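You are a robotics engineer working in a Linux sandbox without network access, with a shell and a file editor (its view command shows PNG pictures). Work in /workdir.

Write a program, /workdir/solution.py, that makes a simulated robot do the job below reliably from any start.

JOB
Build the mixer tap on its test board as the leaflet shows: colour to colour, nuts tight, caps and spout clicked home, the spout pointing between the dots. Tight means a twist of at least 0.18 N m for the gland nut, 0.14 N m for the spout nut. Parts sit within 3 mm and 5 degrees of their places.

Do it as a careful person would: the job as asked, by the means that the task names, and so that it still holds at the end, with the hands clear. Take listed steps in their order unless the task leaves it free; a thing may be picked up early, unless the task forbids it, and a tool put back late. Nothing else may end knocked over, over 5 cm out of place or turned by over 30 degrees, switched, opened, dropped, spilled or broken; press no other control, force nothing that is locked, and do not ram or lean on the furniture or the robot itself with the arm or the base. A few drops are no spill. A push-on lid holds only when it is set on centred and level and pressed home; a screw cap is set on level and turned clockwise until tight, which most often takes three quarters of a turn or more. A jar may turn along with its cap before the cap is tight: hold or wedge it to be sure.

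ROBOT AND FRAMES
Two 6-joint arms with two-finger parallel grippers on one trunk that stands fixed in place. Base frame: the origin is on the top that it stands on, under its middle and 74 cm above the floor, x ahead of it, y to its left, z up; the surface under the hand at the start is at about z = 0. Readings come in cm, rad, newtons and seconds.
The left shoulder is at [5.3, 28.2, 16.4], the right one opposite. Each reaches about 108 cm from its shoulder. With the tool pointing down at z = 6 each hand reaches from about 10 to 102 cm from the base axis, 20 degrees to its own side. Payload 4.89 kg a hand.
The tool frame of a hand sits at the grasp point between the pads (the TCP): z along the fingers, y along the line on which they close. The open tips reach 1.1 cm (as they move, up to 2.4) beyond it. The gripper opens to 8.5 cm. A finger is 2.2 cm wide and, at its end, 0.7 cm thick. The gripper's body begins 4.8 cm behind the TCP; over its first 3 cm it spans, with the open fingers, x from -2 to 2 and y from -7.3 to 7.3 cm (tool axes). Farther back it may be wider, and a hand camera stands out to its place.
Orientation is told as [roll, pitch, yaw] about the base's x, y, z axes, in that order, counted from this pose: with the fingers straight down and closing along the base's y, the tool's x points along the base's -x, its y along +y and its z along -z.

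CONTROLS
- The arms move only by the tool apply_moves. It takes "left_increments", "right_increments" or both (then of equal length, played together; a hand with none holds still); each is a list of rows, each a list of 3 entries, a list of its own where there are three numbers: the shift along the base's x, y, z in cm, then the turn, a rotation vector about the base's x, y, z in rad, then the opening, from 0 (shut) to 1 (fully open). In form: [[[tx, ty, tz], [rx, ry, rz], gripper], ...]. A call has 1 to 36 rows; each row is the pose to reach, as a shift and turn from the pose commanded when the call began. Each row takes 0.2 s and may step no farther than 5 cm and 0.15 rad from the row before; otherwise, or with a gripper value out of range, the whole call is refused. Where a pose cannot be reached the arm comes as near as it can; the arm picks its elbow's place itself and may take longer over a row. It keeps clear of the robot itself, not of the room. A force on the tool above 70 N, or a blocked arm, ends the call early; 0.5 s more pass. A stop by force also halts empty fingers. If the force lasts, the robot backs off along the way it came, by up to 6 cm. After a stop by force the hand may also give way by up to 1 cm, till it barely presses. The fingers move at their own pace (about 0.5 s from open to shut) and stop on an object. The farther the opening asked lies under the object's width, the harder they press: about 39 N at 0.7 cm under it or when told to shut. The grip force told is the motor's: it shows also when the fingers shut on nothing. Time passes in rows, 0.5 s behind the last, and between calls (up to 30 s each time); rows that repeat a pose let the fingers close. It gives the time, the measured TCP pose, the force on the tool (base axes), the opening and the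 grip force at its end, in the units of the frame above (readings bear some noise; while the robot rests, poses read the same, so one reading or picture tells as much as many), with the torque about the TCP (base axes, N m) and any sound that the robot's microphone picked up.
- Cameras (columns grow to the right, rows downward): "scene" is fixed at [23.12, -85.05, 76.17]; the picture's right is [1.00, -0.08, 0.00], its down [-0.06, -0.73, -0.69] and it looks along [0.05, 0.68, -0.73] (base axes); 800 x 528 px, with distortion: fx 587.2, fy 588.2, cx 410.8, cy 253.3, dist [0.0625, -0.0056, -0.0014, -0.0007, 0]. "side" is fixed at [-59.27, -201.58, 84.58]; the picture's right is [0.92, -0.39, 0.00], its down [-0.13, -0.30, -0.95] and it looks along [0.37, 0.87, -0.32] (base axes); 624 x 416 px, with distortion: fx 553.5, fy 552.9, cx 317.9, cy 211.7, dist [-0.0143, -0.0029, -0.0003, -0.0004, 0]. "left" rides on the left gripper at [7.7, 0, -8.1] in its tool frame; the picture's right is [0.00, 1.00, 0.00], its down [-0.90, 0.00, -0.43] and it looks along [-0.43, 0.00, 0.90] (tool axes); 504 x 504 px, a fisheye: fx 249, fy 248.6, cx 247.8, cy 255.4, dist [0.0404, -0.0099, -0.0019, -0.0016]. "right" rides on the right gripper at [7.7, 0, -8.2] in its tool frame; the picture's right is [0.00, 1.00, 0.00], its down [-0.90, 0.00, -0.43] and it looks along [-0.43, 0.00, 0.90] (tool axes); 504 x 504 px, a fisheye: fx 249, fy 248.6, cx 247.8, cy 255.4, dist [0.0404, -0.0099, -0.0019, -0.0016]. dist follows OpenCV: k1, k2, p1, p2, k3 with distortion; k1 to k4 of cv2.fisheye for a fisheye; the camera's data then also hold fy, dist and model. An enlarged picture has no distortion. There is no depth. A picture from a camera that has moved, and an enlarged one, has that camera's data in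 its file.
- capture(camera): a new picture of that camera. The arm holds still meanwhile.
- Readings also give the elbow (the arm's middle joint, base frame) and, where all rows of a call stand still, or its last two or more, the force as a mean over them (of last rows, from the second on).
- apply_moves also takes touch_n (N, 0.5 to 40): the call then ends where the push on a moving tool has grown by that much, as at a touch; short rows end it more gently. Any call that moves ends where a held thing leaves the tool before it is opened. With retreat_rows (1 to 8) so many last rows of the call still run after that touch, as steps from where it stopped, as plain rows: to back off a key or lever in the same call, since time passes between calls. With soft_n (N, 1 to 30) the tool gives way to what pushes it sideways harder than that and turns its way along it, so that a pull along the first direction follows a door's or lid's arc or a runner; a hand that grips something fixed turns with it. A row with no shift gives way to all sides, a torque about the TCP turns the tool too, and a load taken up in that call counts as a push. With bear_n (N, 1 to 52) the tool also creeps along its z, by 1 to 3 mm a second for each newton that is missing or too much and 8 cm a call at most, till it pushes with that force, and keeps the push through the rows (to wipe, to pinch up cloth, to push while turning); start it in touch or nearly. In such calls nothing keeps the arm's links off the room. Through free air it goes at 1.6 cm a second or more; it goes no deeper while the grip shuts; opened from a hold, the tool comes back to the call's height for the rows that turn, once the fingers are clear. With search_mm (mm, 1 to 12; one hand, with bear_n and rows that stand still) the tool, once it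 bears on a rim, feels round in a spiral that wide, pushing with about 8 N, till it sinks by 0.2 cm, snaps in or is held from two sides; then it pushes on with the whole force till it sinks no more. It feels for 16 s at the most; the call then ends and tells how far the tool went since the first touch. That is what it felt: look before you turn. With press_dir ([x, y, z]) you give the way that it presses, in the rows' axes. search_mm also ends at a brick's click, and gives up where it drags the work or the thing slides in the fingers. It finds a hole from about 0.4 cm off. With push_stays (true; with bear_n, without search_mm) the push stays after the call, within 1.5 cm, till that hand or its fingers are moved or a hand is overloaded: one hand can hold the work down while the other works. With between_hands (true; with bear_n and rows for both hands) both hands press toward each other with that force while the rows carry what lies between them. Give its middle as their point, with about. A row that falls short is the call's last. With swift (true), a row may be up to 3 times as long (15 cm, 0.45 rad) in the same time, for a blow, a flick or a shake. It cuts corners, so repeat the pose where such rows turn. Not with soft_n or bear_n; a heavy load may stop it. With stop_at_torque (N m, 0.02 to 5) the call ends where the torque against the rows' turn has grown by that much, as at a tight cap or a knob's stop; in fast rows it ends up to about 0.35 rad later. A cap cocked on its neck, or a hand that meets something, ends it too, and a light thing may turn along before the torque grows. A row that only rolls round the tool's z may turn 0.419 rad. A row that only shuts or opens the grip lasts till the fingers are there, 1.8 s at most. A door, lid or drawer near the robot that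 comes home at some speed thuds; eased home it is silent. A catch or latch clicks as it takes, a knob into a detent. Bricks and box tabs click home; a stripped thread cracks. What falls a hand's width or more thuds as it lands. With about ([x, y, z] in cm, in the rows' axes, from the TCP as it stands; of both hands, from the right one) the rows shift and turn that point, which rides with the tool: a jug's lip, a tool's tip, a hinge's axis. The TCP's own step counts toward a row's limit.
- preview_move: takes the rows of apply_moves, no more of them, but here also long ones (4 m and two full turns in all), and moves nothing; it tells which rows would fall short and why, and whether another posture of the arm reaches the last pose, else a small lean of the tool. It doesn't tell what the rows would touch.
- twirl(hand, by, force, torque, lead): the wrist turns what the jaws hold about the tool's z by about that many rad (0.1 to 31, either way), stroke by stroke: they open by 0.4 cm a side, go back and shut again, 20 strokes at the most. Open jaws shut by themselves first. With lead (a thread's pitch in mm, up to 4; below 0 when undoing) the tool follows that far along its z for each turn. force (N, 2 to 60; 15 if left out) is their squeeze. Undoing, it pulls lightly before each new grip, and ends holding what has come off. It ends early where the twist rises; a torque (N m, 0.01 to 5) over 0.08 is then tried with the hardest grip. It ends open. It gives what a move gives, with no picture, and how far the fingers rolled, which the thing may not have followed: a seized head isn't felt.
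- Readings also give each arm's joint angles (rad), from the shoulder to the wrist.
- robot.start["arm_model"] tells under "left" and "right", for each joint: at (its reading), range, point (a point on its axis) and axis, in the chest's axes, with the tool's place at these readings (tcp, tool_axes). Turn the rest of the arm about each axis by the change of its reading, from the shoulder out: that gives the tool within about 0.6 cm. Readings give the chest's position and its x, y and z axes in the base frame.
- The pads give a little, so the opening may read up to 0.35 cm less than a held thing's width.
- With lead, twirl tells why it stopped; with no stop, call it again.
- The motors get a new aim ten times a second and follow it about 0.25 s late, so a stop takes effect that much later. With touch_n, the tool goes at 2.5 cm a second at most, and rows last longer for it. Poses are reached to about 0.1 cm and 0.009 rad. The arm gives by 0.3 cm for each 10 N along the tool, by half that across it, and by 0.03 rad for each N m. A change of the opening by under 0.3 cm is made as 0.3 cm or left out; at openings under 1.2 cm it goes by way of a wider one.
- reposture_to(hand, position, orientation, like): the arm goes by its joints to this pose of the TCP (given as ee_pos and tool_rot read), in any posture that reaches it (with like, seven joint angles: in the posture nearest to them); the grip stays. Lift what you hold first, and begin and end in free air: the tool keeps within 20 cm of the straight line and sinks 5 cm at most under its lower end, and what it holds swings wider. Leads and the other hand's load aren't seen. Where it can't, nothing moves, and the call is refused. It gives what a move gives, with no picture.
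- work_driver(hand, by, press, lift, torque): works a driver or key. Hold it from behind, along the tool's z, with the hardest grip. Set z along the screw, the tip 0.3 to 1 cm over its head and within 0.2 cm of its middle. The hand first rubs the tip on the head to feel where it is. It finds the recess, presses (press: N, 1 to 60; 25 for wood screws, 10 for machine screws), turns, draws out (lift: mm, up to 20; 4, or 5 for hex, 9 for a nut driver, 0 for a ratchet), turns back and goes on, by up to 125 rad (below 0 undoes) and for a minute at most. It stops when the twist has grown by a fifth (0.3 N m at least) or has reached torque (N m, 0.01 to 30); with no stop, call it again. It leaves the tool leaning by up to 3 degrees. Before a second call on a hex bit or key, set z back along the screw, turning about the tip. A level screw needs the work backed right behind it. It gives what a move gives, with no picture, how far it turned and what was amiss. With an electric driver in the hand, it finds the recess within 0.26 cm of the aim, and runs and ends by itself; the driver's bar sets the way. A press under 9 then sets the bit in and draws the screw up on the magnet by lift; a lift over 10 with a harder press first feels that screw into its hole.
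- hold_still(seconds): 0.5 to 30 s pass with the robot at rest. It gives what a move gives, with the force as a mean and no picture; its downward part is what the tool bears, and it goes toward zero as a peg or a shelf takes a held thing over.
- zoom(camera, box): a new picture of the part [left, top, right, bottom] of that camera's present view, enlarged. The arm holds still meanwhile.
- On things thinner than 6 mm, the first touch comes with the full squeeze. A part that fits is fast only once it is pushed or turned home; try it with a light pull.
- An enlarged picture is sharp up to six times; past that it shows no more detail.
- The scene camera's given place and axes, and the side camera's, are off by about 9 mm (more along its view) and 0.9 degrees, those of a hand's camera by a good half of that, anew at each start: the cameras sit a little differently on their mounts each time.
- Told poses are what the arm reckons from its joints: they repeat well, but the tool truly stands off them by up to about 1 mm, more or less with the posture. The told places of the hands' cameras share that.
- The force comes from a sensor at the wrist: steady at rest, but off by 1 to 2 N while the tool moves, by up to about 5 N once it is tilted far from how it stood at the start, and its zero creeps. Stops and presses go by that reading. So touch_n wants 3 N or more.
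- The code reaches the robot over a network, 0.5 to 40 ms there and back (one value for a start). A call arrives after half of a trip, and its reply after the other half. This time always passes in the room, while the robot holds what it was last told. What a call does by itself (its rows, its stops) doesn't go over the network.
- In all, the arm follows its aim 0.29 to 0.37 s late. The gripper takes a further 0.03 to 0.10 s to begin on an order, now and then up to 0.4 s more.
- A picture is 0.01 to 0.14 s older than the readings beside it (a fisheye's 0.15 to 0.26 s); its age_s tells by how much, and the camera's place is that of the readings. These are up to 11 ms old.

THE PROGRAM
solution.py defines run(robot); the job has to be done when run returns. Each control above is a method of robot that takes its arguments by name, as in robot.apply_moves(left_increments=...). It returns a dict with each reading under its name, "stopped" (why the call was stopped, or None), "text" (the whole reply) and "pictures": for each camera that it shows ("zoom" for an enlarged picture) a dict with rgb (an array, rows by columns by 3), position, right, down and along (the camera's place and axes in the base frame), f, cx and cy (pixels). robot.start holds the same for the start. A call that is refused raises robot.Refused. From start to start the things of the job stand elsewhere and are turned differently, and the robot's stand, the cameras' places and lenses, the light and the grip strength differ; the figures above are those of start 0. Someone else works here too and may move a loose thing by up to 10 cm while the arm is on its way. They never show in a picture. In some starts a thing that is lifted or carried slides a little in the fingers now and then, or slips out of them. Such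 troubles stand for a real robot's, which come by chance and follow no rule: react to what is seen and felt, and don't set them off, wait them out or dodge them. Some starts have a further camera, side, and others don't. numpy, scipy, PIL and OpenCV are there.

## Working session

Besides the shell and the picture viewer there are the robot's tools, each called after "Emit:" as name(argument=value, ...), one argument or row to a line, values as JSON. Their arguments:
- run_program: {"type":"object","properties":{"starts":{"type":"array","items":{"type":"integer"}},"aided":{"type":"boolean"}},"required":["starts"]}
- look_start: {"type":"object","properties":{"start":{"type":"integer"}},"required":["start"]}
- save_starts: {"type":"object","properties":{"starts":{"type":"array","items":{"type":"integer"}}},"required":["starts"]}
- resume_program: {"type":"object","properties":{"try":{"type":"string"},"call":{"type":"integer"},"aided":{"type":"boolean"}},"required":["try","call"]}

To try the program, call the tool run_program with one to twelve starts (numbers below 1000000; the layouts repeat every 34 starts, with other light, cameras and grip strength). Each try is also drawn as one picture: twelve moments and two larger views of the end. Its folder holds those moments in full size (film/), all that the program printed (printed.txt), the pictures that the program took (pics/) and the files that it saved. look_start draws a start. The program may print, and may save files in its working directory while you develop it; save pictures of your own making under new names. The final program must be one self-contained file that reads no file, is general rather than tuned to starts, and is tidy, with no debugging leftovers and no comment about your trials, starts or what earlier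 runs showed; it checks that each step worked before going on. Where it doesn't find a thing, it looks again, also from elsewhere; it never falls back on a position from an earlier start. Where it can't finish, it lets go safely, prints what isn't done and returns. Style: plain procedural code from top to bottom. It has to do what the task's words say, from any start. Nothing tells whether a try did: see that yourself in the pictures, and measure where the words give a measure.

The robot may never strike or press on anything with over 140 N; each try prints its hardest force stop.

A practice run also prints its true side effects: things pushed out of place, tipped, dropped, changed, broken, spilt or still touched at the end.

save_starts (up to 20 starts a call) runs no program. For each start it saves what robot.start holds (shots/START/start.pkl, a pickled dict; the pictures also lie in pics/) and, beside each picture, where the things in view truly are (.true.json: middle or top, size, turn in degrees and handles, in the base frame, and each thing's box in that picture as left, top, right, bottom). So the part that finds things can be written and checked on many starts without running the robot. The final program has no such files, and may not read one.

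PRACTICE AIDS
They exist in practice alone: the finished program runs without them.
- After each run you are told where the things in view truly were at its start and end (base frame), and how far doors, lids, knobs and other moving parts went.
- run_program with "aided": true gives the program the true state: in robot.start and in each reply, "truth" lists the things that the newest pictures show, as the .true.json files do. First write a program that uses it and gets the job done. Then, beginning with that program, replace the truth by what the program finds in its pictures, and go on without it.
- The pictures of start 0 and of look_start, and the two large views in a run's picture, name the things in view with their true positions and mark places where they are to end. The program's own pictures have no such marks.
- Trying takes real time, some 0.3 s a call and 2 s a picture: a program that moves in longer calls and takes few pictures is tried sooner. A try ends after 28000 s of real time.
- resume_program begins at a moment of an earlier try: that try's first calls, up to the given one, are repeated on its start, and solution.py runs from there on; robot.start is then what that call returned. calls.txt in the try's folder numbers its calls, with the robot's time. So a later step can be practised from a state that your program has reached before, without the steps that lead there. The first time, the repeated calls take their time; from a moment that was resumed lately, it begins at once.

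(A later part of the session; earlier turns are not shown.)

View /workdir/pics/m.jpg

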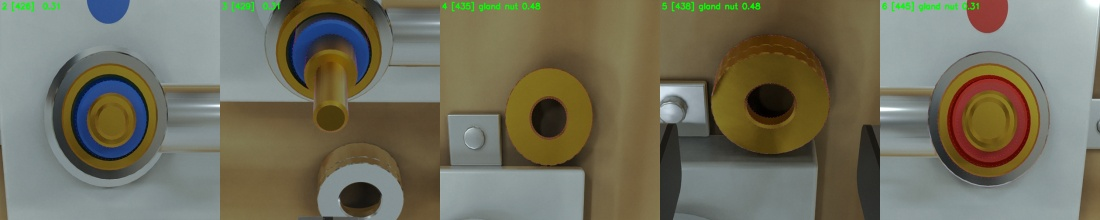

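```bash
cd /workdir && ls && wc -l src/*.py dev/*.py && cat src/a_head.py src/b_shapes.py
```

```text
dev
pics
runs
shots
solution.py
src
start0
   70 src/a_head.py
   45 src/b_shapes.py
  148 src/c_vision.py
  157 src/d_plan.py
  138 src/e_move.py
  125 src/g_pick.py
   45 dev/base0.py
   27 dev/cal0.py
   43 dev/hook.py
   27 dev/layouts.py
   38 dev/lib.py
   11 dev/m2.py
    9 dev/m3.py
   37 dev/meas.py
    9 dev/mk.py
   14 dev/mont.py
   15 dev/mos.py
    9 dev/show.py
   76 dev/sv.py
   20 dev/t1.py
   11 dev/t10.py
    5 dev/t11.py
   13 dev/t2.py
   13 dev/t3.py
   21 dev/t4.py
   21 dev/t5.py
   29 dev/t6.py
   14 dev/t7.py
    8 dev/t8.py
   12 dev/t9.py
   59 dev/vis0.py
   73 dev/x1.py
   44 dev/x2.py
    5 dev/x3.py
 1391 total
"""Builds the mixer tap on its test board, following the leaflet.

Lengths are in cm, angles in rad. A pose is a pair (position, 3x3 axes). A part's own frame has its
origin in the middle of its foot and z up its axis.
"""
import re
from itertools import islice

import cv2
import numpy as np
from scipy.optimize import least_squares
from scipy.spatial.distance import cdist
from scipy.spatial.transform import Rotation

S = {}  # what is known during a run: robot, readings, commanded poses, pictures and found things

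PI = np.pi
EYE = np.eye(3)
X, Y, Z = EYE
DOWN = np.diag([-1.0, 1.0, -1.0])
SIDE = {"left": 1, "right": -1}
OTHER = {"left": "right", "right": "left"}


# ---------------------------------------------------------------- geometry

def turn(vector):
    return Rotation.from_rotvec(vector).as_matrix()


def rotvec(axes):
    return Rotation.from_matrix(axes).as_rotvec()


def wrap(angle):
    return (angle + PI) % (2 * PI) - PI


def length(vector):
    return np.linalg.norm(vector, axis=-1)


def unit(vector):
    return vector / (length(vector)[..., None] + 1e-12)


def heading(vector):
    return np.arctan2(vector[1], vector[0])


def chain(outer, inner):
    return outer[0] + outer[1] @ inner[0], outer[1] @ inner[1]


def inverse(pose):
    return -pose[1].T @ pose[0], pose[1].T


def shifted(pose, shift):
    return pose[0] + shift, pose[1]


def blend(start, goal, share):
    return start[0] + share * (goal[0] - start[0]), turn(share * rotvec(goal[1] @ start[1].T)) @ start[1]


def tilt(pose):
    return np.arccos(np.clip(pose[1][2, 2], -1, 1))


# ---------------------------------------------------------------- shapes of the parts

def turned(profile, at=(0, 0, 0), axes=EYE, creases=True):
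    """A solid of revolution from its (radius, height) profile, listed anticlockwise."""
    profile = np.array(profile, float)
    cells = np.round(profile * 50).astype(np.int32) + [0, 2]
    inside = np.zeros(cells.max(0)[::-1] + 3, np.uint8)
    inside = cv2.erode(cv2.fillPoly(inside, [cells], 1), np.ones((3, 3)))
    return {"profile": profile, "pose": (np.array(at, float), axes), "inside": inside > 0, "creases": creases}


def rod(start, end, radius, creases=True):
    along = np.subtract(end, start)
    axes = Rotation.align_vectors([unit(along)], [Z])[0].as_matrix()
    return turned([(0, 0), (radius, 0), (radius, length(along)), (0, length(along))], start, axes, creases)


SPAN = 7.5  # from the middle of the tap to either union
END_COLUMN = [(1.3, 0), (1.9, 0), (1.9, 5.3), (1.54, 5.3), (1.54, 5.9), (1.46, 6.18), (1.22, 6.18), (1.16, 6.05),
              (1.16, 3.0), (0, 3.0), (0, 2.8), (1.3, 2.2)]
MID_COLUMN = [(0, 2.9), (1.9, 2.9), (1.9, 5.3), (1.6, 5.3), (1.6, 5.9), (1.52, 6.18), (1.33, 6.18), (1.27, 6.05),
              (1.27, 3.6), (0, 3.6)]
SHAPES = {
    "union": [turned([(0, 0), (1.25, 0), (1.25, 3.07), (1.15, 3.2), (0.7, 3.2), (0.7, 4.3), (0.6, 4.5),
                      (0.48, 4.5), (0, 4.5)])],
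    "wall rose": [turned([(1.55, 0), (2.8, 0), (2.8, 0.9), (1.8, 1.5), (1.3, 1.5), (1.3, 0.2)])],
    "union seal": [turned([(0.82, 0), (1.2, 0.03), (1.2, 0.75), (0.82, 0.8), (0.75, 0.68), (0.75, 0.12)])],
    "mixer body": [turned(END_COLUMN, (SPAN, 0, 0)), turned(MID_COLUMN), turned(END_COLUMN, (-SPAN, 0, 0)),
                   rod((1.5, 0, 4.15), (6, 0, 4.15), 1.05, False), rod((-6, 0, 4.15), (-1.5, 0, 4.15), 1.05, False)],
    "cartridge": [turned([(0, 0), (1.1, 0.1), (1.1, 2.95), (0.7, 3.0), (0.7, 4.35), (0.4, 4.4), (0.4, 6.88),
                          (0.32, 7.0), (0, 7.0)])],
    "gland nut": [turned([(1.55, 0), (1.87, 0), (1.87, 1.4), (0.85, 1.4), (0.78, 1.27), (0.78, 0.85),
                          (1.55, 0.85)])],
    "spout bush": [turned([(0.95, 0), (1.18, 0.1), (1.18, 3.15), (1.01, 3.2), (0.95, 3.05)])],
    "spout ring": [turned([(1.31, 0), (1.57, 0.05), (1.57, 0.73), (1.31, 0.8), (1.25, 0.68), (1.25, 0.12)])],
    "spout nut": [turned([(1.65, 0), (1.97, 0), (1.97, 2.0), (1.03, 2.0), (0.97, 1.86), (0.97, 1.5),
                          (1.65, 1.5)])],
    "valve cover": [turned([(2.0, 0), (2.3, 0), (2.3, 1.0), (1.3, 2.0), (0.77, 2.0), (0.77, 1.0), (2.0, 1.0)])],
    "cross lever": [turned([(0.47, 0.1), (1.1, 0.05), (1.1, 1.74), (0.55, 1.8), (0.47, 1.65)]),
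                    rod((0.9, 0, 1.0), (3.4, 0, 1.0), 0.38), rod((-3.4, 0, 1.0), (-0.9, 0, 1.0), 0.38)],
    "index cap": [turned([(0.45, 0), (0.95, 0), (0.95, 0.88), (0.75, 1.1), (0, 1.1), (0, 0.6), (0.45, 0.6)])],
    "stand": [turned([(0, 0), (2.62, 0), (2.62, 3.1), (0, 3.1)])],
}
```

```bash
cd /workdir && cat src/c_vision.py src/d_plan.py
```

```text
# ---------------------------------------------------------------- measuring in pictures

def camera(picture):
    return chain(picture["told"], S["fix"][picture["hand"]])


def project(picture, points):
    eye, axes = camera(picture)
    seen = (points - eye) @ axes
    return seen[..., :2] / np.maximum(seen[..., 2:], 1e-3) * picture["f"] + picture["centre"]


def sample(image, pixels):
    """The image's values at an array (m, n, 2) of pixel positions; zero outside it."""
    return cv2.remap(image, np.clip(pixels, -9, 9999).astype(np.float32), None, cv2.INTER_LINEAR)


def edge_field(image, blur):
    """Per pixel, the colour gradient squared: its two double-angle components and its size."""
    smooth = cv2.GaussianBlur(image.astype(np.float32), (0, 0), blur)
    gx, gy = (cv2.Sobel(smooth, -1, i, 1 - i, scale=blur / 8) for i in (1, 0))
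    xx, yy, xy = (gx * gx).sum(2), (gy * gy).sum(2), (gx * gy).sum(2)
    return np.dstack([xx - yy, 2 * xy, xx + yy])


def tip_reach(gap):
    """How far the finger tips stand beyond the TCP at this gap."""
    return 2.42 - 5.715 + np.sqrt(5.715 ** 2 - (gap / 2 - 0.64) ** 2)


def in_sight(picture, points):
    """Which points lie inside the picture and are not behind the gripper."""
    pixels = project(picture, points)
    free = ((pixels > 3) & (pixels < len(picture["rgb"]) - 4)).all(-1)
    eye = S["mount"][picture["hand"]][0]
    rays = (points - picture["tool"][0]) @ picture["tool"][1] - eye
    for face in (1.2, 0.0, -1.2):
        share = (face - eye[0]) / np.minimum(rays[..., 0], -1e-6)
        wide, deep = abs(eye[1] + share * rays[..., 1]), eye[2] + share * rays[..., 2]
        back = tip_reach(picture["gap"]) + 0.1 - deep
        finger = (back > 0) & (wide > picture["gap"] / 2 - 0.08) & (wide < picture["gap"] / 2 + 1.2 + 0.6 * back)
        free &= ~((share < 1) & (finger | (deep < -3)))
    return free


def outline(shape, pose, picture, spacing=0.12):
    """Points and directions of the shape's edges that this picture can show."""
    eye = chain(inverse(pose), camera(picture))[0]
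    points, tangents = [], []
    for piece in shape:
        origin, axes = piece["pose"]
        view = (eye - origin) @ axes
        for (r, z), (r2, z2) in zip(piece["profile"], np.roll(piece["profile"], -1, 0)):
            if r > 0 and piece["creases"]:
                angle = np.linspace(0, 2 * PI, int(2 * PI * r / spacing) + 4, endpoint=False)
                spoke = np.c_[np.cos(angle), np.sin(angle), 0 * angle]
                points.append((r * spoke + z * Z) @ axes.T + origin)
                tangents.append(np.cross(Z, spoke) @ axes.T)
            if z2 - z > 0.3 and r > 0:
                grazing = (r + (r2 - r) * (view[2] - z) / (z2 - z)) / (length(view[:2]) + 1e-9)
                for sign in (-1, 1) if abs(grazing) < 1 else ():
                    spoke = turn(Z * (heading(view) + sign * np.arccos(grazing)))[:, 0]
                    line = np.linspace(r * spoke + z * Z, r2 * spoke + z2 * Z, int((z2 - z) / spacing) + 3)
                    points.append(line[1:-1] @ axes.T + origin)
                    tangents.append(unit(line[2:] - line[:-2]) @ axes.T)
    points, tangents = np.vstack(points), np.vstack(tangents)
    steps = np.cumsum(np.linspace(0.06, 0.25, 44))
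    rays = points[:, None] + unit(eye - points)[:, None] * steps[:, None]
    visible = in_sight(picture, points @ pose[1].T + pose[0])
    for piece in shape:
        local = (rays[visible] - piece["pose"][0]) @ piece["pose"][1]
        rows, columns = piece["inside"].shape
        row = np.clip(local[..., 2] * 50 + 2.5, 0, rows - 1).astype(int)
        column = np.minimum(np.hypot(local[..., 0], local[..., 1]) * 50 + 0.5, columns - 1).astype(int)
        visible[visible] = ~piece["inside"][row, column].any(1)
    return points[visible], tangents[visible]


def drawn(picture, pose, points, tangents):
    """Where an outline falls in the picture, and its normals there."""
    pixels = project(picture, points @ pose[1].T + pose[0])
    along = unit(project(picture, (points + 0.01 * tangents) @ pose[1].T + pose[0]) - pixels)
    return pixels, along[:, ::-1] * [1, -1]


def across(field, normals):
    """The part of the sampled edge field that lies across the outline, less the part along it."""
    nx, ny = normals.T
    return field[..., 0] * (nx * nx - ny * ny) + field[..., 1] * 2 * nx * ny


def slide_match(shape, pose, picture, reach, plane=(X, Y)):
    """Slides the shape in a plane to where its outline fits best. Gives that pose and the fit, 0 to 1."""
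    scale = picture["f"] / length(pose[0] - camera(picture)[0])
    while True:
        step = max(reach / 14, 1 / scale)
        points, tangents = outline(shape, pose, picture)
        if len(points) < 20:
            return pose, 0.0
        normals = drawn(picture, pose, points, tangents)[1]
        grid = np.arange(-np.ceil(reach / step), np.ceil(reach / step) + 1) * step
        shifts = (grid[:, None, None] * plane[0] + grid[:, None] * plane[1]).reshape(-1, 3)
        pixels = project(picture, points @ pose[1].T + pose[0] + shifts[:, None])
        field = sample(edge_field(picture["rgb"], max(1.0, 0.45 * step * scale)), pixels)
        fits = (across(field, normals) / (field[..., 2] + 12)).mean(1)
        pose = shifted(pose, shifts[fits.argmax()])
        if step * scale < 1.6:
            return pose, float(fits.max())
        reach = 2.5 * step


def nearest_edges(field, pixels, normals, window):
    """For each outline pixel, the offset along its normal to the edge beside it, and that edge's weight."""
    offsets = np.arange(-window - 0.5, window + 0.6, 0.5)
    strip = sample(field, pixels + offsets[:, None, None] * normals)
    strength = cv2.GaussianBlur(np.sqrt(np.maximum(across(strip, normals), 0)), (1, 5), 0)
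    low, mid, high = strength[:-2], strength[1:-1], strength[2:]
    peaks = mid * ((mid >= low) & (mid > high))
    best = (peaks / (1 + (offsets[1:-1, None] / window * 1.5) ** 2)).argmax(0), np.arange(len(pixels))
    fraction = (high - low)[best] / np.maximum(2 * (2 * mid - low - high)[best], 1e-6)
    return offsets[1:-1][best[0]] + 0.5 * np.clip(fraction, -1, 1), peaks[best] ** 2 / (peaks[best] ** 2 + 30)


def refine(shape, pose, pictures, shifts=(X, Y), turns=()):
    """Fits the shape's outline to the pictures' edges, free along and about the given directions."""
    freedoms = np.array([np.r_[v, 0, 0, 0] for v in shifts] + [np.r_[0, 0, 0, v] for v in turns])
    fields = [edge_field(picture["rgb"], 1.0) for picture in pictures]
    for window in (5, 3, 2):
        outlines = [outline(shape, pose, picture, 0.08) for picture in pictures]
        if min(len(points) for points, _ in outlines) < 20:
            return pose, 0.0
        for _ in range(4):
            slopes, errors, weights = [], [], []
            for picture, field, (points, tangents) in zip(pictures, fields, outlines):
                pixels, normals = drawn(picture, pose, points, tangents)
                error, weight = nearest_edges(field, pixels, normals, window)
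                arms = points @ pose[1].T
                moves = freedoms[:, None, :3] + np.cross(freedoms[:, None, 3:], arms)
                slopes.append(((project(picture, pose[0] + arms + 1e-4 * moves) - pixels) * normals).sum(2).T * 1e4)
                errors.append(error)
                weights.append(weight / (1 + (2 * error / window) ** 2))
            slope, error, weight = np.vstack(slopes), np.concatenate(errors), np.concatenate(weights)
            normal = (slope.T * weight) @ slope + 100 * np.eye(len(freedoms))
            change = np.linalg.solve(normal, slope.T @ (weight * error)) @ freedoms
            pose = pose[0] + change[:3], turn(change[3:]) @ pose[1]
    return pose, float(min(weight.mean() for weight in weights))


# ---------------------------------------------------------------- arms, obstacles and paths

UPPER_ARM, FOREARM, WRIST_AHEAD, WRIST_INWARD, TOOL_LENGTH = 42.5, 39.2, 10.0, 13.4, 24.2


def shoulder(hand):
    return np.array([6.0, 42.0 * SIDE[hand], 16.4])


def polar(hand, pose):
    """A tool pose as (wrist radius, azimuth of the arm, wrist height, pitch, roll, yaw) in the arm's plane."""
    wrist = pose[0] - TOOL_LENGTH * pose[1][:, 2] - shoulder(hand)
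    radius = max(length(wrist[:2]), WRIST_INWARD)
    azimuth = wrap(heading(wrist) + SIDE[hand] * np.arcsin(WRIST_INWARD / radius))
    angles = Rotation.from_matrix(turn(-azimuth * Z) @ pose[1] @ DOWN).as_euler("YXZ")
    return np.r_[radius, azimuth, wrist[2], angles]


def arm_points(hand, path):
    """For rows of polar coordinates: elbow, forearm end, wrist, TCP, tool axes, inward direction, reachability."""
    radius, azimuth, height, pitch, _, yaw = path.T[:, :, None]
    ahead = np.cos(azimuth) * X + np.sin(azimuth) * Y
    inward = SIDE[hand] * np.cross(ahead, Z)
    out = np.sqrt(radius ** 2 - WRIST_INWARD ** 2)
    wrist = shoulder(hand) + out * ahead + WRIST_INWARD * inward + height * Z
    out, height = out - WRIST_AHEAD * np.cos(pitch), height + WRIST_AHEAD * np.sin(pitch)
    bend = np.arccos(np.clip((out ** 2 + height ** 2 - UPPER_ARM ** 2 - FOREARM ** 2) / (2 * UPPER_ARM * FOREARM), -1, 1))
    lift = np.arctan2(out, height) - np.arctan2(FOREARM * np.sin(bend), UPPER_ARM + FOREARM * np.cos(bend))
    elbow = shoulder(hand) + UPPER_ARM * (np.sin(lift) * ahead + np.cos(lift) * Z)
    axes = turn(azimuth * Z) @ Rotation.from_euler("YXZ", path[:, 3:]).as_matrix() @ DOWN
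    within = (bend > 0.3) & (bend < 2.82) & (abs(azimuth) < 2.93) & (abs(yaw) < 3.02) & (radius > 21.3)
    return elbow, shoulder(hand) + out * ahead + height * Z, wrist, wrist + TOOL_LENGTH * axes[:, :, 2], axes, inward, within


def gripper_balls(gap):
    """Balls (x, y, z, radius) that cover fingers, gripper, camera and wrist, in the tool frame."""
    side, tip = gap / 2, tip_reach(gap)
    half = [(x, side + 0.35, tip - 0.38, 0.38) for x in (-0.75, 0, 0.75)]
    half += [(x, side + 0.68, tip - back, 0.68) for x in (-0.5, 0.5) for back in (1.2, 2.2, 3.2)]
    half += [(0, side + 1.9, tip - 4.9, 1.5), (0, 3.7 + 0.58 * side, -4.6 - 0.45 * side, 1.7),
             (0, 4.7 + 0.2 * side, -6.3 - 0.56 * side, 1.9), (7.9, 1.0, -9.7, 2.5)]
    middle = [(0, 0, -7.5, 2.7), (-3.8, 0, -9.7, 2.6)] + [(0, 0, z, 4.4) for z in (-11, -15, -19, -23, -26.5)]
    return np.vstack([half, np.array(half) * [1, -1, 1, 1], middle])


def arm_balls(hand, path, gap):
    """Balls that cover the upper arm, the forearm and the hand with its load, for each row of the path."""
    elbow, end, wrist, tcp, axes, inward, _ = arm_points(hand, path)
    root = shoulder(hand) + 0 * elbow

    def link(start, stop, radius, count):
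        centres = np.linspace(start, stop, count, axis=1)
        return np.dstack([centres, np.full(centres.shape[:2], radius)])

    upper = np.hstack([link(root + 5 * inward, root + 15 * inward, 6.5, 3),
                       link(root + 13.8 * inward, elbow + 13.8 * inward, 5.2, 10),
                       link(elbow + inward, elbow + 15 * inward, 6.5, 3)])
    fore = np.hstack([link(elbow + 0.7 * inward, end + 0.7 * inward, 4.7, 10),
                      link(end - 1.5 * inward, end + WRIST_INWARD * inward, 4.7, 4),
                      link(1.2 * (end + WRIST_INWARD * inward) - 0.2 * wrist, wrist, 4.7, 3)])
    local = np.vstack([gripper_balls(gap), S["load"][hand]])
    tool = np.dstack([tcp[:, None] + local[:, :3] @ axes.transpose(0, 2, 1), np.tile(local[:, 3], (len(path), 1))])
    return upper, fore, tool


def solid(centre, half=(0, 0, 0), axes=EYE, rim=0.0, ball=0.0):
    """An obstacle: a box, grown by rim about its z axis (a cylinder) and by ball all round."""
    return np.r_[centre, half, rim, ball, np.ravel(axes)]


def solids_of(shape, pose):
    """Two cylinders for each piece of the shape: its widest part and what stands on that."""
    solids = []
    for piece in shape:
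        radii, heights = piece["profile"].T
        waist = heights[radii > 0.7 * radii.max()].max()
        origin, axes = chain(pose, piece["pose"])
        for low, high in ((heights.min(), waist), (waist, heights.max())):
            if high > low:
                radius = radii[heights > low].max()
                solids.append(solid(origin + axes[:, 2] * (low + high) / 2, (0, 0, (high - low) / 2), axes, radius))
    return solids


def gaps(balls, solids):
    """The free distance from each ball to the nearest solid."""
    solids = np.array(solids)
    flat = balls.reshape(-1, 4)
    bound = length(solids[:, 3:6]) + solids[:, 6] + solids[:, 7]
    i, j = np.nonzero(cdist(flat[:, :3], solids[:, :3]) - flat[:, 3:] - bound < 4)
    beyond = np.maximum(abs(np.einsum("nk,nkl->nl", flat[i, :3] - solids[j, :3], solids[j, 8:].reshape(-1, 3, 3)))
                        - solids[j, 3:6], 0)
    apart = np.hypot(np.maximum(length(beyond[:, :2]) - solids[j, 6], 0), beyond[:, 2]) - solids[j, 7] - flat[i, 3]
    nearest = np.full(len(flat), 4.0)
    np.minimum.at(nearest, i, apart)
    return nearest.reshape(balls.shape[:-1])


def obstacles(hand, but=()):
    """Everything this hand has to keep clear of, but for the given things."""
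    other = OTHER[hand]
    solids = [solid(shoulder(h) * [1, 1, 0] + z * Z, (0, 0, z), rim=rim, ball=ball)
              for h in SIDE for z, rim, ball in ((1.9, 5.3, 4.6), (10.0, 2.5, 5.3))]
    solids += [solid((0, 0, 4), (0, 0, 4), rim=5.5), solid((-2, 0, 10), (8, 0, 0), ball=3.5),
               solid((-7, 0, 42), (0, 0, 33), turn(-0.25 * Y), ball=3.5)]
    balls = np.hstack(arm_balls(other, polar(other, S["aim"][other])[None], S["gap"][other]))[0]
    solids += [solid(ball[:3], ball=ball[3] + 1.0) for ball in balls]
    for thing in S["things"]:
        if not any(thing is spared for spared in but) and thing is not S["held"][hand]:
            solids += solids_of(thing["shape"], thing["pose"])
    return solids + S["fixtures"]


def clearance(hand, path, gap, solids):
    """The least free distance around the arm for each row of the path; below zero where it can't be taken."""
    upper, fore, tool = arm_balls(hand, path, gap)
    free = gaps(np.hstack([upper[:, 2:], fore, tool]), solids).min(1)
    own = (length(tool[:, :, None, :3] - upper[:, None, :, :3]) - tool[:, :, None, 3] - upper[:, None, :, 3]).min((1, 2))
    table = np.where(tool[..., 3] > 1, tool[..., 2] - tool[..., 3], 4)[:, :len(gripper_balls(gap))].min(1)
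    return np.where(arm_points(hand, path)[-1][:, 0], np.min([free, own - 1.5, table], 0), -9.0)


def pose_clearance(hand, poses, gap, solids):
    return clearance(hand, np.array([polar(hand, pose) for pose in poses]), gap, solids)


def through(waypoints, step):
    """Rows of polar coordinates through the waypoints, about step cm apart at the hand."""
    rows = []
    for start, stop in zip(waypoints, waypoints[1:]):
        change = abs(stop - start)
        way = length(change[:3] * [1.45, max(start[0], stop[0]) * 1.3, 1]) + TOOL_LENGTH * length(change[3:5])
        spin = abs(stop[1] + stop[5] - start[1] - start[5]) + length(change[3:5]) + change[1] * length(stop[3:5] + start[3:5])
        count = int(np.ceil(max(way, 32 * spin) / step - 1e-4))
        rows += list(np.linspace(start, stop, count + 1)[1:])
    return np.array(rows or waypoints[-1:])


def routes(hand, start, goal, gap, solids):
    """Yields the polar waypoints of clear ways between two poses (up, across, down), the shortest first."""
    first, last = polar(hand, start), polar(hand, goal)
    ends = clearance(hand, np.array([first, last]), gap, solids)
    if ends[1] < 0:
        return
    for wanted in (1.0, 0.2):
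        for radius in (None, 38, 55, 27):
            for rise in (0, 2, 4, 7, 11, 16, 22, 30):
                height = min(max(first[2], last[2]) + rise, 56)
                way = [np.r_[end[:2], height, end[3:]] for end in (first, last)]
                detour = [np.r_[radius, point[1:]] for point in way] if radius else []
                waypoints = [first, way[0], *detour, way[1], last]
                free = clearance(hand, through(waypoints, 2.0), gap, solids)
                needed = np.minimum(ends[0] - 0.1 + 0.2 * np.arange(len(free)), min(wanted, ends[1] - 0.1))
                if (free >= needed).all():
                    yield waypoints
```

```bash
cd /workdir && cat src/e_move.py src/g_pick.py
```

```text
# ---------------------------------------------------------------- moving and looking

SETTLE = 6  # rows at rest before the wrist stands still enough for a picture


def act(control, **arguments):
    reply = getattr(S["robot"], control)(**arguments)
    if "left_ee_pos" in reply:
        S["reading"] = reply
    return reply


def told_pose(hand):
    axes = Rotation.from_euler("xyz", S["reading"][hand + "_tool_rot"]).as_matrix() @ DOWN
    return np.array(S["reading"][hand + "_ee_pos"], float), axes


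def told_camera(shot):
    axes = Rotation.from_matrix(np.transpose([shot["right"], shot["down"], shot["along"]])).as_matrix()
    return np.array(shot["position"], float), axes


def force(hand):
    return np.array(S["reading"][hand + "_ft_force"], float)


def finger_gap(hand):
    return S["reading"][hand + "_finger_gap"]


def rows_for(hand, poses):
    place, axes = S["aim"][hand]
    rows, before = [], np.zeros(3)
    for goal, goal_axes in poses:
        spin = rotvec(goal_axes @ axes.T)
        before = min((spin + laps * 2 * PI * unit(spin) for laps in (0, -1, 1)), key=lambda v: length(v - before))
        rows.append([(goal - place).tolist(), before.tolist(), float(np.clip(S["jaws"][hand] / 8.5, 0, 1))])
    return {hand + "_increments": rows}


def follow(hand, poses, settle=2, **options):
    """Takes the tool through the poses, one a row, and lets it settle. Tells whether it came through unhindered."""
    for first in range(0, len(poses), 22):
        part = poses[first:first + 22] + poses[-1:] * (settle if first + 22 >= len(poses) else 0)
        reply = act("apply_moves", **rows_for(hand, part), **options)
        if reply["stopped"] and "row's line" in reply["stopped"]:
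            line = unit(part[-1][0] - S["aim"][hand][0])
            S["aim"][hand] = shifted(part[-1], line * ((told_pose(hand)[0] - part[-1][0]) @ line))
            return False
        if reply["stopped"] or any("out of reach" in key for key in reply):
            S["aim"][hand] = told_pose(hand)
            return False
        S["aim"][hand] = part[-1]
    if settle >= SETTLE:
        S["aim"][hand] = blend(S["aim"][hand], told_pose(hand), 0.25)
    return True


def straight(hand, goal, step=3.0, **options):
    start = S["aim"][hand]
    count = int(max(length(goal[0] - start[0]) / step, length(rotvec(goal[1] @ start[1].T)) / 0.13)) + 1
    return follow(hand, [blend(start, goal, (row + 1) / count) for row in range(count)], **options)


def rise(hand, height, step=3.0, **options):
    return straight(hand, shifted(S["aim"][hand], height * Z), step, **options)


def push(hand, stop, limit):
    """Pushes down step by step, giving way sideways, till the TCP stands firm near the height stop or the push
    reaches the limit. Eases off again and gives how far over that height it ended."""
    rest, height = force(hand), told_pose(hand)[0][2]
    for _ in range(40):
        give = np.clip(0.012 * (force(hand) - rest), -0.1, 0.1) * [1, 1, 0]
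        moved = straight(hand, shifted(S["aim"][hand], give - 0.25 * Z), 0.13, settle=0)
        before, height = height, told_pose(hand)[0][2]
        load = (force(hand) - rest)[2]
        firm = before - height < 0.07 and height < stop + 0.15 and load > 0.4 * limit
        if not moved or firm or load > limit or height < stop - 0.3:
            break
    rise(hand, max(height - S["aim"][hand][0][2] - 0.05, 0), 0.3)
    return height - stop


def set_jaws(hand, gap):
    S["jaws"][hand] = gap
    follow(hand, [S["aim"][hand]] * 2)
    S["gap"][hand] = finger_gap(hand)


def way_to(hand, goal, *onward):
    """The poses of a clear way to the goal that the arm can follow, and go on from to the onward poses; or None."""
    for waypoints in islice(routes(hand, S["aim"][hand], goal, S["gap"][hand], obstacles(hand)), 12):
        poses = list(zip(*arm_points(hand, through(waypoints, 3.6))[3:5]))
        some = poses[::-(len(poses) // 28 + 1)][::-1]
        shortfall = act("preview_move", **rows_for(hand, some + list(onward))).get(hand + " hand would fall short")
        if not shortfall:
            return poses
        row = min(int(re.search(r"\d+", shortfall)[0]), len(some))
        if length(some[row - 1][0] - goal[0]) < 6:
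            break
    return None


def travel(hand, goal):
    """Takes the hand to a pose by a clear way. Tells whether it got there."""
    poses = way_to(hand, goal)
    return poses is not None and follow(hand, poses, SETTLE)


def look(hand, point, half):
    """An enlarged picture from the hand's camera that shows half cm around the point."""
    eye, axes = chain(S["aim"][hand], S["mount"][hand])
    lens = S["lens"][hand]
    centre = (point - eye) @ axes
    right = unit(np.cross(Y, centre))
    down = unit(np.cross(centre, right))
    rays = unit(centre + half * np.array([right, -right, down, -down]))
    angle = np.arccos(rays[:, 2:])
    angle = angle * (1 + lens["dist"][0] * angle ** 2 + lens["dist"][1] * angle ** 4)
    pixels = unit(rays[:, :2]) * angle * lens["f"] + [lens["cx"], lens["cy"]]
    size = np.clip(np.ptp(pixels, axis=0).max() / 2, 42, 200)
    middle = np.clip(pixels.mean(0), size, 504 - size)
    box = np.r_[middle - size, middle + size].round().astype(int).tolist()
    shot = act("zoom", camera=hand, box=box)["pictures"]["zoom"]
    return {"rgb": np.asarray(shot["rgb"]), "f": shot["f"], "centre": np.array([shot["cx"], shot["cy"]]),
            "hand": hand, "told": told_camera(shot), "tool": told_pose(hand), "gap": S["gap"][hand]}


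def upright(yaw):
    return turn(yaw * Z) @ DOWN


def eye_at(hand, eye, axes):
    """The tool pose with these axes that puts the hand's camera at the given place."""
    return eye - axes @ S["mount"][hand][0], axes


# ---------------------------------------------------------------- picking up

# kind: width between the jaws, height of the finger tips over the foot, how far the jaws are told to shut under the width
GRIPS = {
    "wall rose": (5.6, 0.15, 1.0), "union seal": (2.4, 0.15, 0.1), "mixer body": (3.6, 3.0, 1.0),
    "cartridge": (0.8, 4.7, 0.8), "gland nut": (3.75, 0.25, 1.0), "spout bush": (2.36, 2.0, 1.0),
    "spout ring": (3.14, 0.15, 0.12), "spout nut": (3.95, 0.5, 1.0), "valve cover": (4.6, 0.2, 1.0),
    "cross lever": (2.2, 0.3, 1.0), "index cap": (1.9, 0.2, 1.0),
}
LONG = {"mixer body": 9.4, "cross lever": 3.4}  # half lengths of the parts that aren't round
PLAY = 1.2  # how much wider than a part the jaws open


def height_of(kind):
    return SHAPES[kind][0]["profile"][:, 1].max()


def radius_of(kind):
    return LONG.get(kind, SHAPES[kind][0]["profile"][:, 0].max())


def grasp_pose(thing, yaw, lean=0.0, offset=0.0, high=False):
    """The tool pose that takes a standing part, offset along the pads. A long part's own yaw is added."""
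    width, tips, _ = GRIPS[thing["kind"]]
    yaw += heading(thing["pose"][1][:, 0]) if thing["kind"] in LONG else 0
    axes = upright(yaw) @ turn(lean * Y)
    tips = height_of(thing["kind"]) - 0.5 if high else tips
    raised = 1.1 * abs(np.sin(lean)) + offset * np.sin(lean)
    return thing["pose"][0] + (tips + raised) * Z - axes @ [offset, 0, tip_reach(width)], axes


def hover_over(thing, grasp, extra=0.0):
    back = (height_of(thing["kind"]) - GRIPS[thing["kind"]][1] + 1.5) / -grasp[1][2, 2]
    return shifted(grasp, extra * Z - back * grasp[1][:, 2])


def grasp_options(hand, thing, but=()):
    """The ways (merit, yaw, lean, offset) in which this hand has room to take the thing, the best first."""
    solids = obstacles(hand, [thing, *but])
    gap = GRIPS[thing["kind"]][0] + PLAY
    options = []
    yaws = (0, PI) if thing["kind"] in LONG else np.arange(32) * PI / 16
    manners = [(lean, offset, False) for lean in (0, 0.15, -0.15, 0.3, -0.3, 0.5, -0.5, 0.7, -0.7)
               for offset in (0, 0.6, -0.6) if 1.1 * abs(np.sin(lean)) + offset * np.sin(lean) < 0.4]
    manners += [(0, 0, True)] * int(1.3 < height_of(thing["kind"]) < 2.1 and "nut" in thing["kind"])
    for lean, offset, high in manners:
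        grasps = [grasp_pose(thing, yaw, lean, offset, high) for yaw in yaws]
        poses = grasps + [hover_over(thing, grasp, extra) for extra in (0, 5) for grasp in grasps]
        free = pose_clearance(hand, poses, gap, solids).reshape(3, -1).min(0)
        awkward = 1.5 * abs(lean) + 0.4 * abs(offset) + 0.3 * high
        options += [(min(room, 1.0) + 0.1 * room - 0.08 * abs(polar(hand, grasp)[5]) - awkward, yaw, lean, offset, high)
                    for yaw, grasp, room in zip(yaws, grasps, free) if room > 0.1]
        if not awkward and free.max() > 2.5:
            break
    return sorted(options, reverse=True)


def look_down_on(hand, point, axes, half):
    """A picture from straight over the point, or from as near that as the hand can go. None if it can't."""
    for aside in ((0, 0), (3, 0), (2, 5), (2, -5), (8, 6), (8, -6), (14, 0)):
        for height in (12, 15, 19, 25):
            eye = point + max(height, 2 * half) * Z + upright(heading(-axes[:, 0])) @ np.r_[aside, 0]
            pose = eye_at(hand, eye, axes)
            if pose_clearance(hand, [pose], S["gap"][hand], obstacles(hand))[0] > 0.5 and travel(hand, pose):
                return look(hand, point, half)
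    return None


def measure(thing, pictures, reach, turns=()):
    """Where a thing stands, from two pictures of it: (pose, fit)."""
    shape, pose = thing["shape"], thing["pose"]
    first, fit = slide_match(shape, pose, pictures[0], reach)
    ray = unit(first[0] + height_of(thing["kind"]) * first[1][:, 2] - camera(pictures[0])[0])
    sideways = unit(np.cross(ray, camera(pictures[1])[0] - camera(pictures[0])[0]))
    second, second_fit = slide_match(shape, first, pictures[1], 0.8, (ray, 0.15 * sideways))
    return refine(shape, second, pictures, EYE, turns)[0], min(fit, second_fit)


def top_of(thing):
    return thing["pose"][0] + height_of(thing["kind"]) * thing["pose"][1][:, 2]


def take_hold(hand, thing):
    """Notes that the thing rides with the hand from now on."""
    thing["hold"] = chain(inverse(S["aim"][hand]), thing["pose"])
    S["held"][hand] = thing
    S["load"][hand] = np.array([np.r_[s[:3] + s[10::3] * share * max(s[5] - s[6] / 2, 0), s[6]]
                                for s in solids_of(thing["shape"], thing["hold"]) for share in (-1, 0, 1)])


def let_go(hand, gap):
    set_jaws(hand, gap)
    S["held"][hand], S["load"][hand] = None, np.zeros((0, 4))


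def pick(hand, thing, *way):
    """Measures the thing closely, takes it and lifts it. Tells whether that worked."""
    kind = thing["kind"]
    width, _, squeeze = GRIPS[kind]
    half = radius_of(kind) + 1.5
    set_jaws(hand, width + PLAY)
    above = look_down_on(hand, top_of(thing), grasp_pose(thing, *way)[1], half)
    if above is None:
        return False
    pose, fit = slide_match(thing["shape"], thing["pose"], above, 1.2)
    if fit < 0.35:
        return False
    thing["pose"] = pose
    if not travel(hand, hover_over(thing, grasp_pose(thing, *way))):
        return False
    pose, fit = measure(thing, [above, look(hand, top_of(thing), half)], 0.2, (Z,) if kind in LONG else ())
    if fit < 0.35 or abs(pose[0][2]) > 0.35:
        return False
    thing["pose"] = pose
    grasp = grasp_pose(thing, *way)
    straight(hand, hover_over(thing, grasp))
    if not straight(hand, grasp, 0.4, touch_n=5):
        straight(hand, hover_over(thing, grasp))
        return False
    set_jaws(hand, width - squeeze)
    take_hold(hand, thing)
    straight(hand, hover_over(thing, grasp), 1.0)
    return True
```

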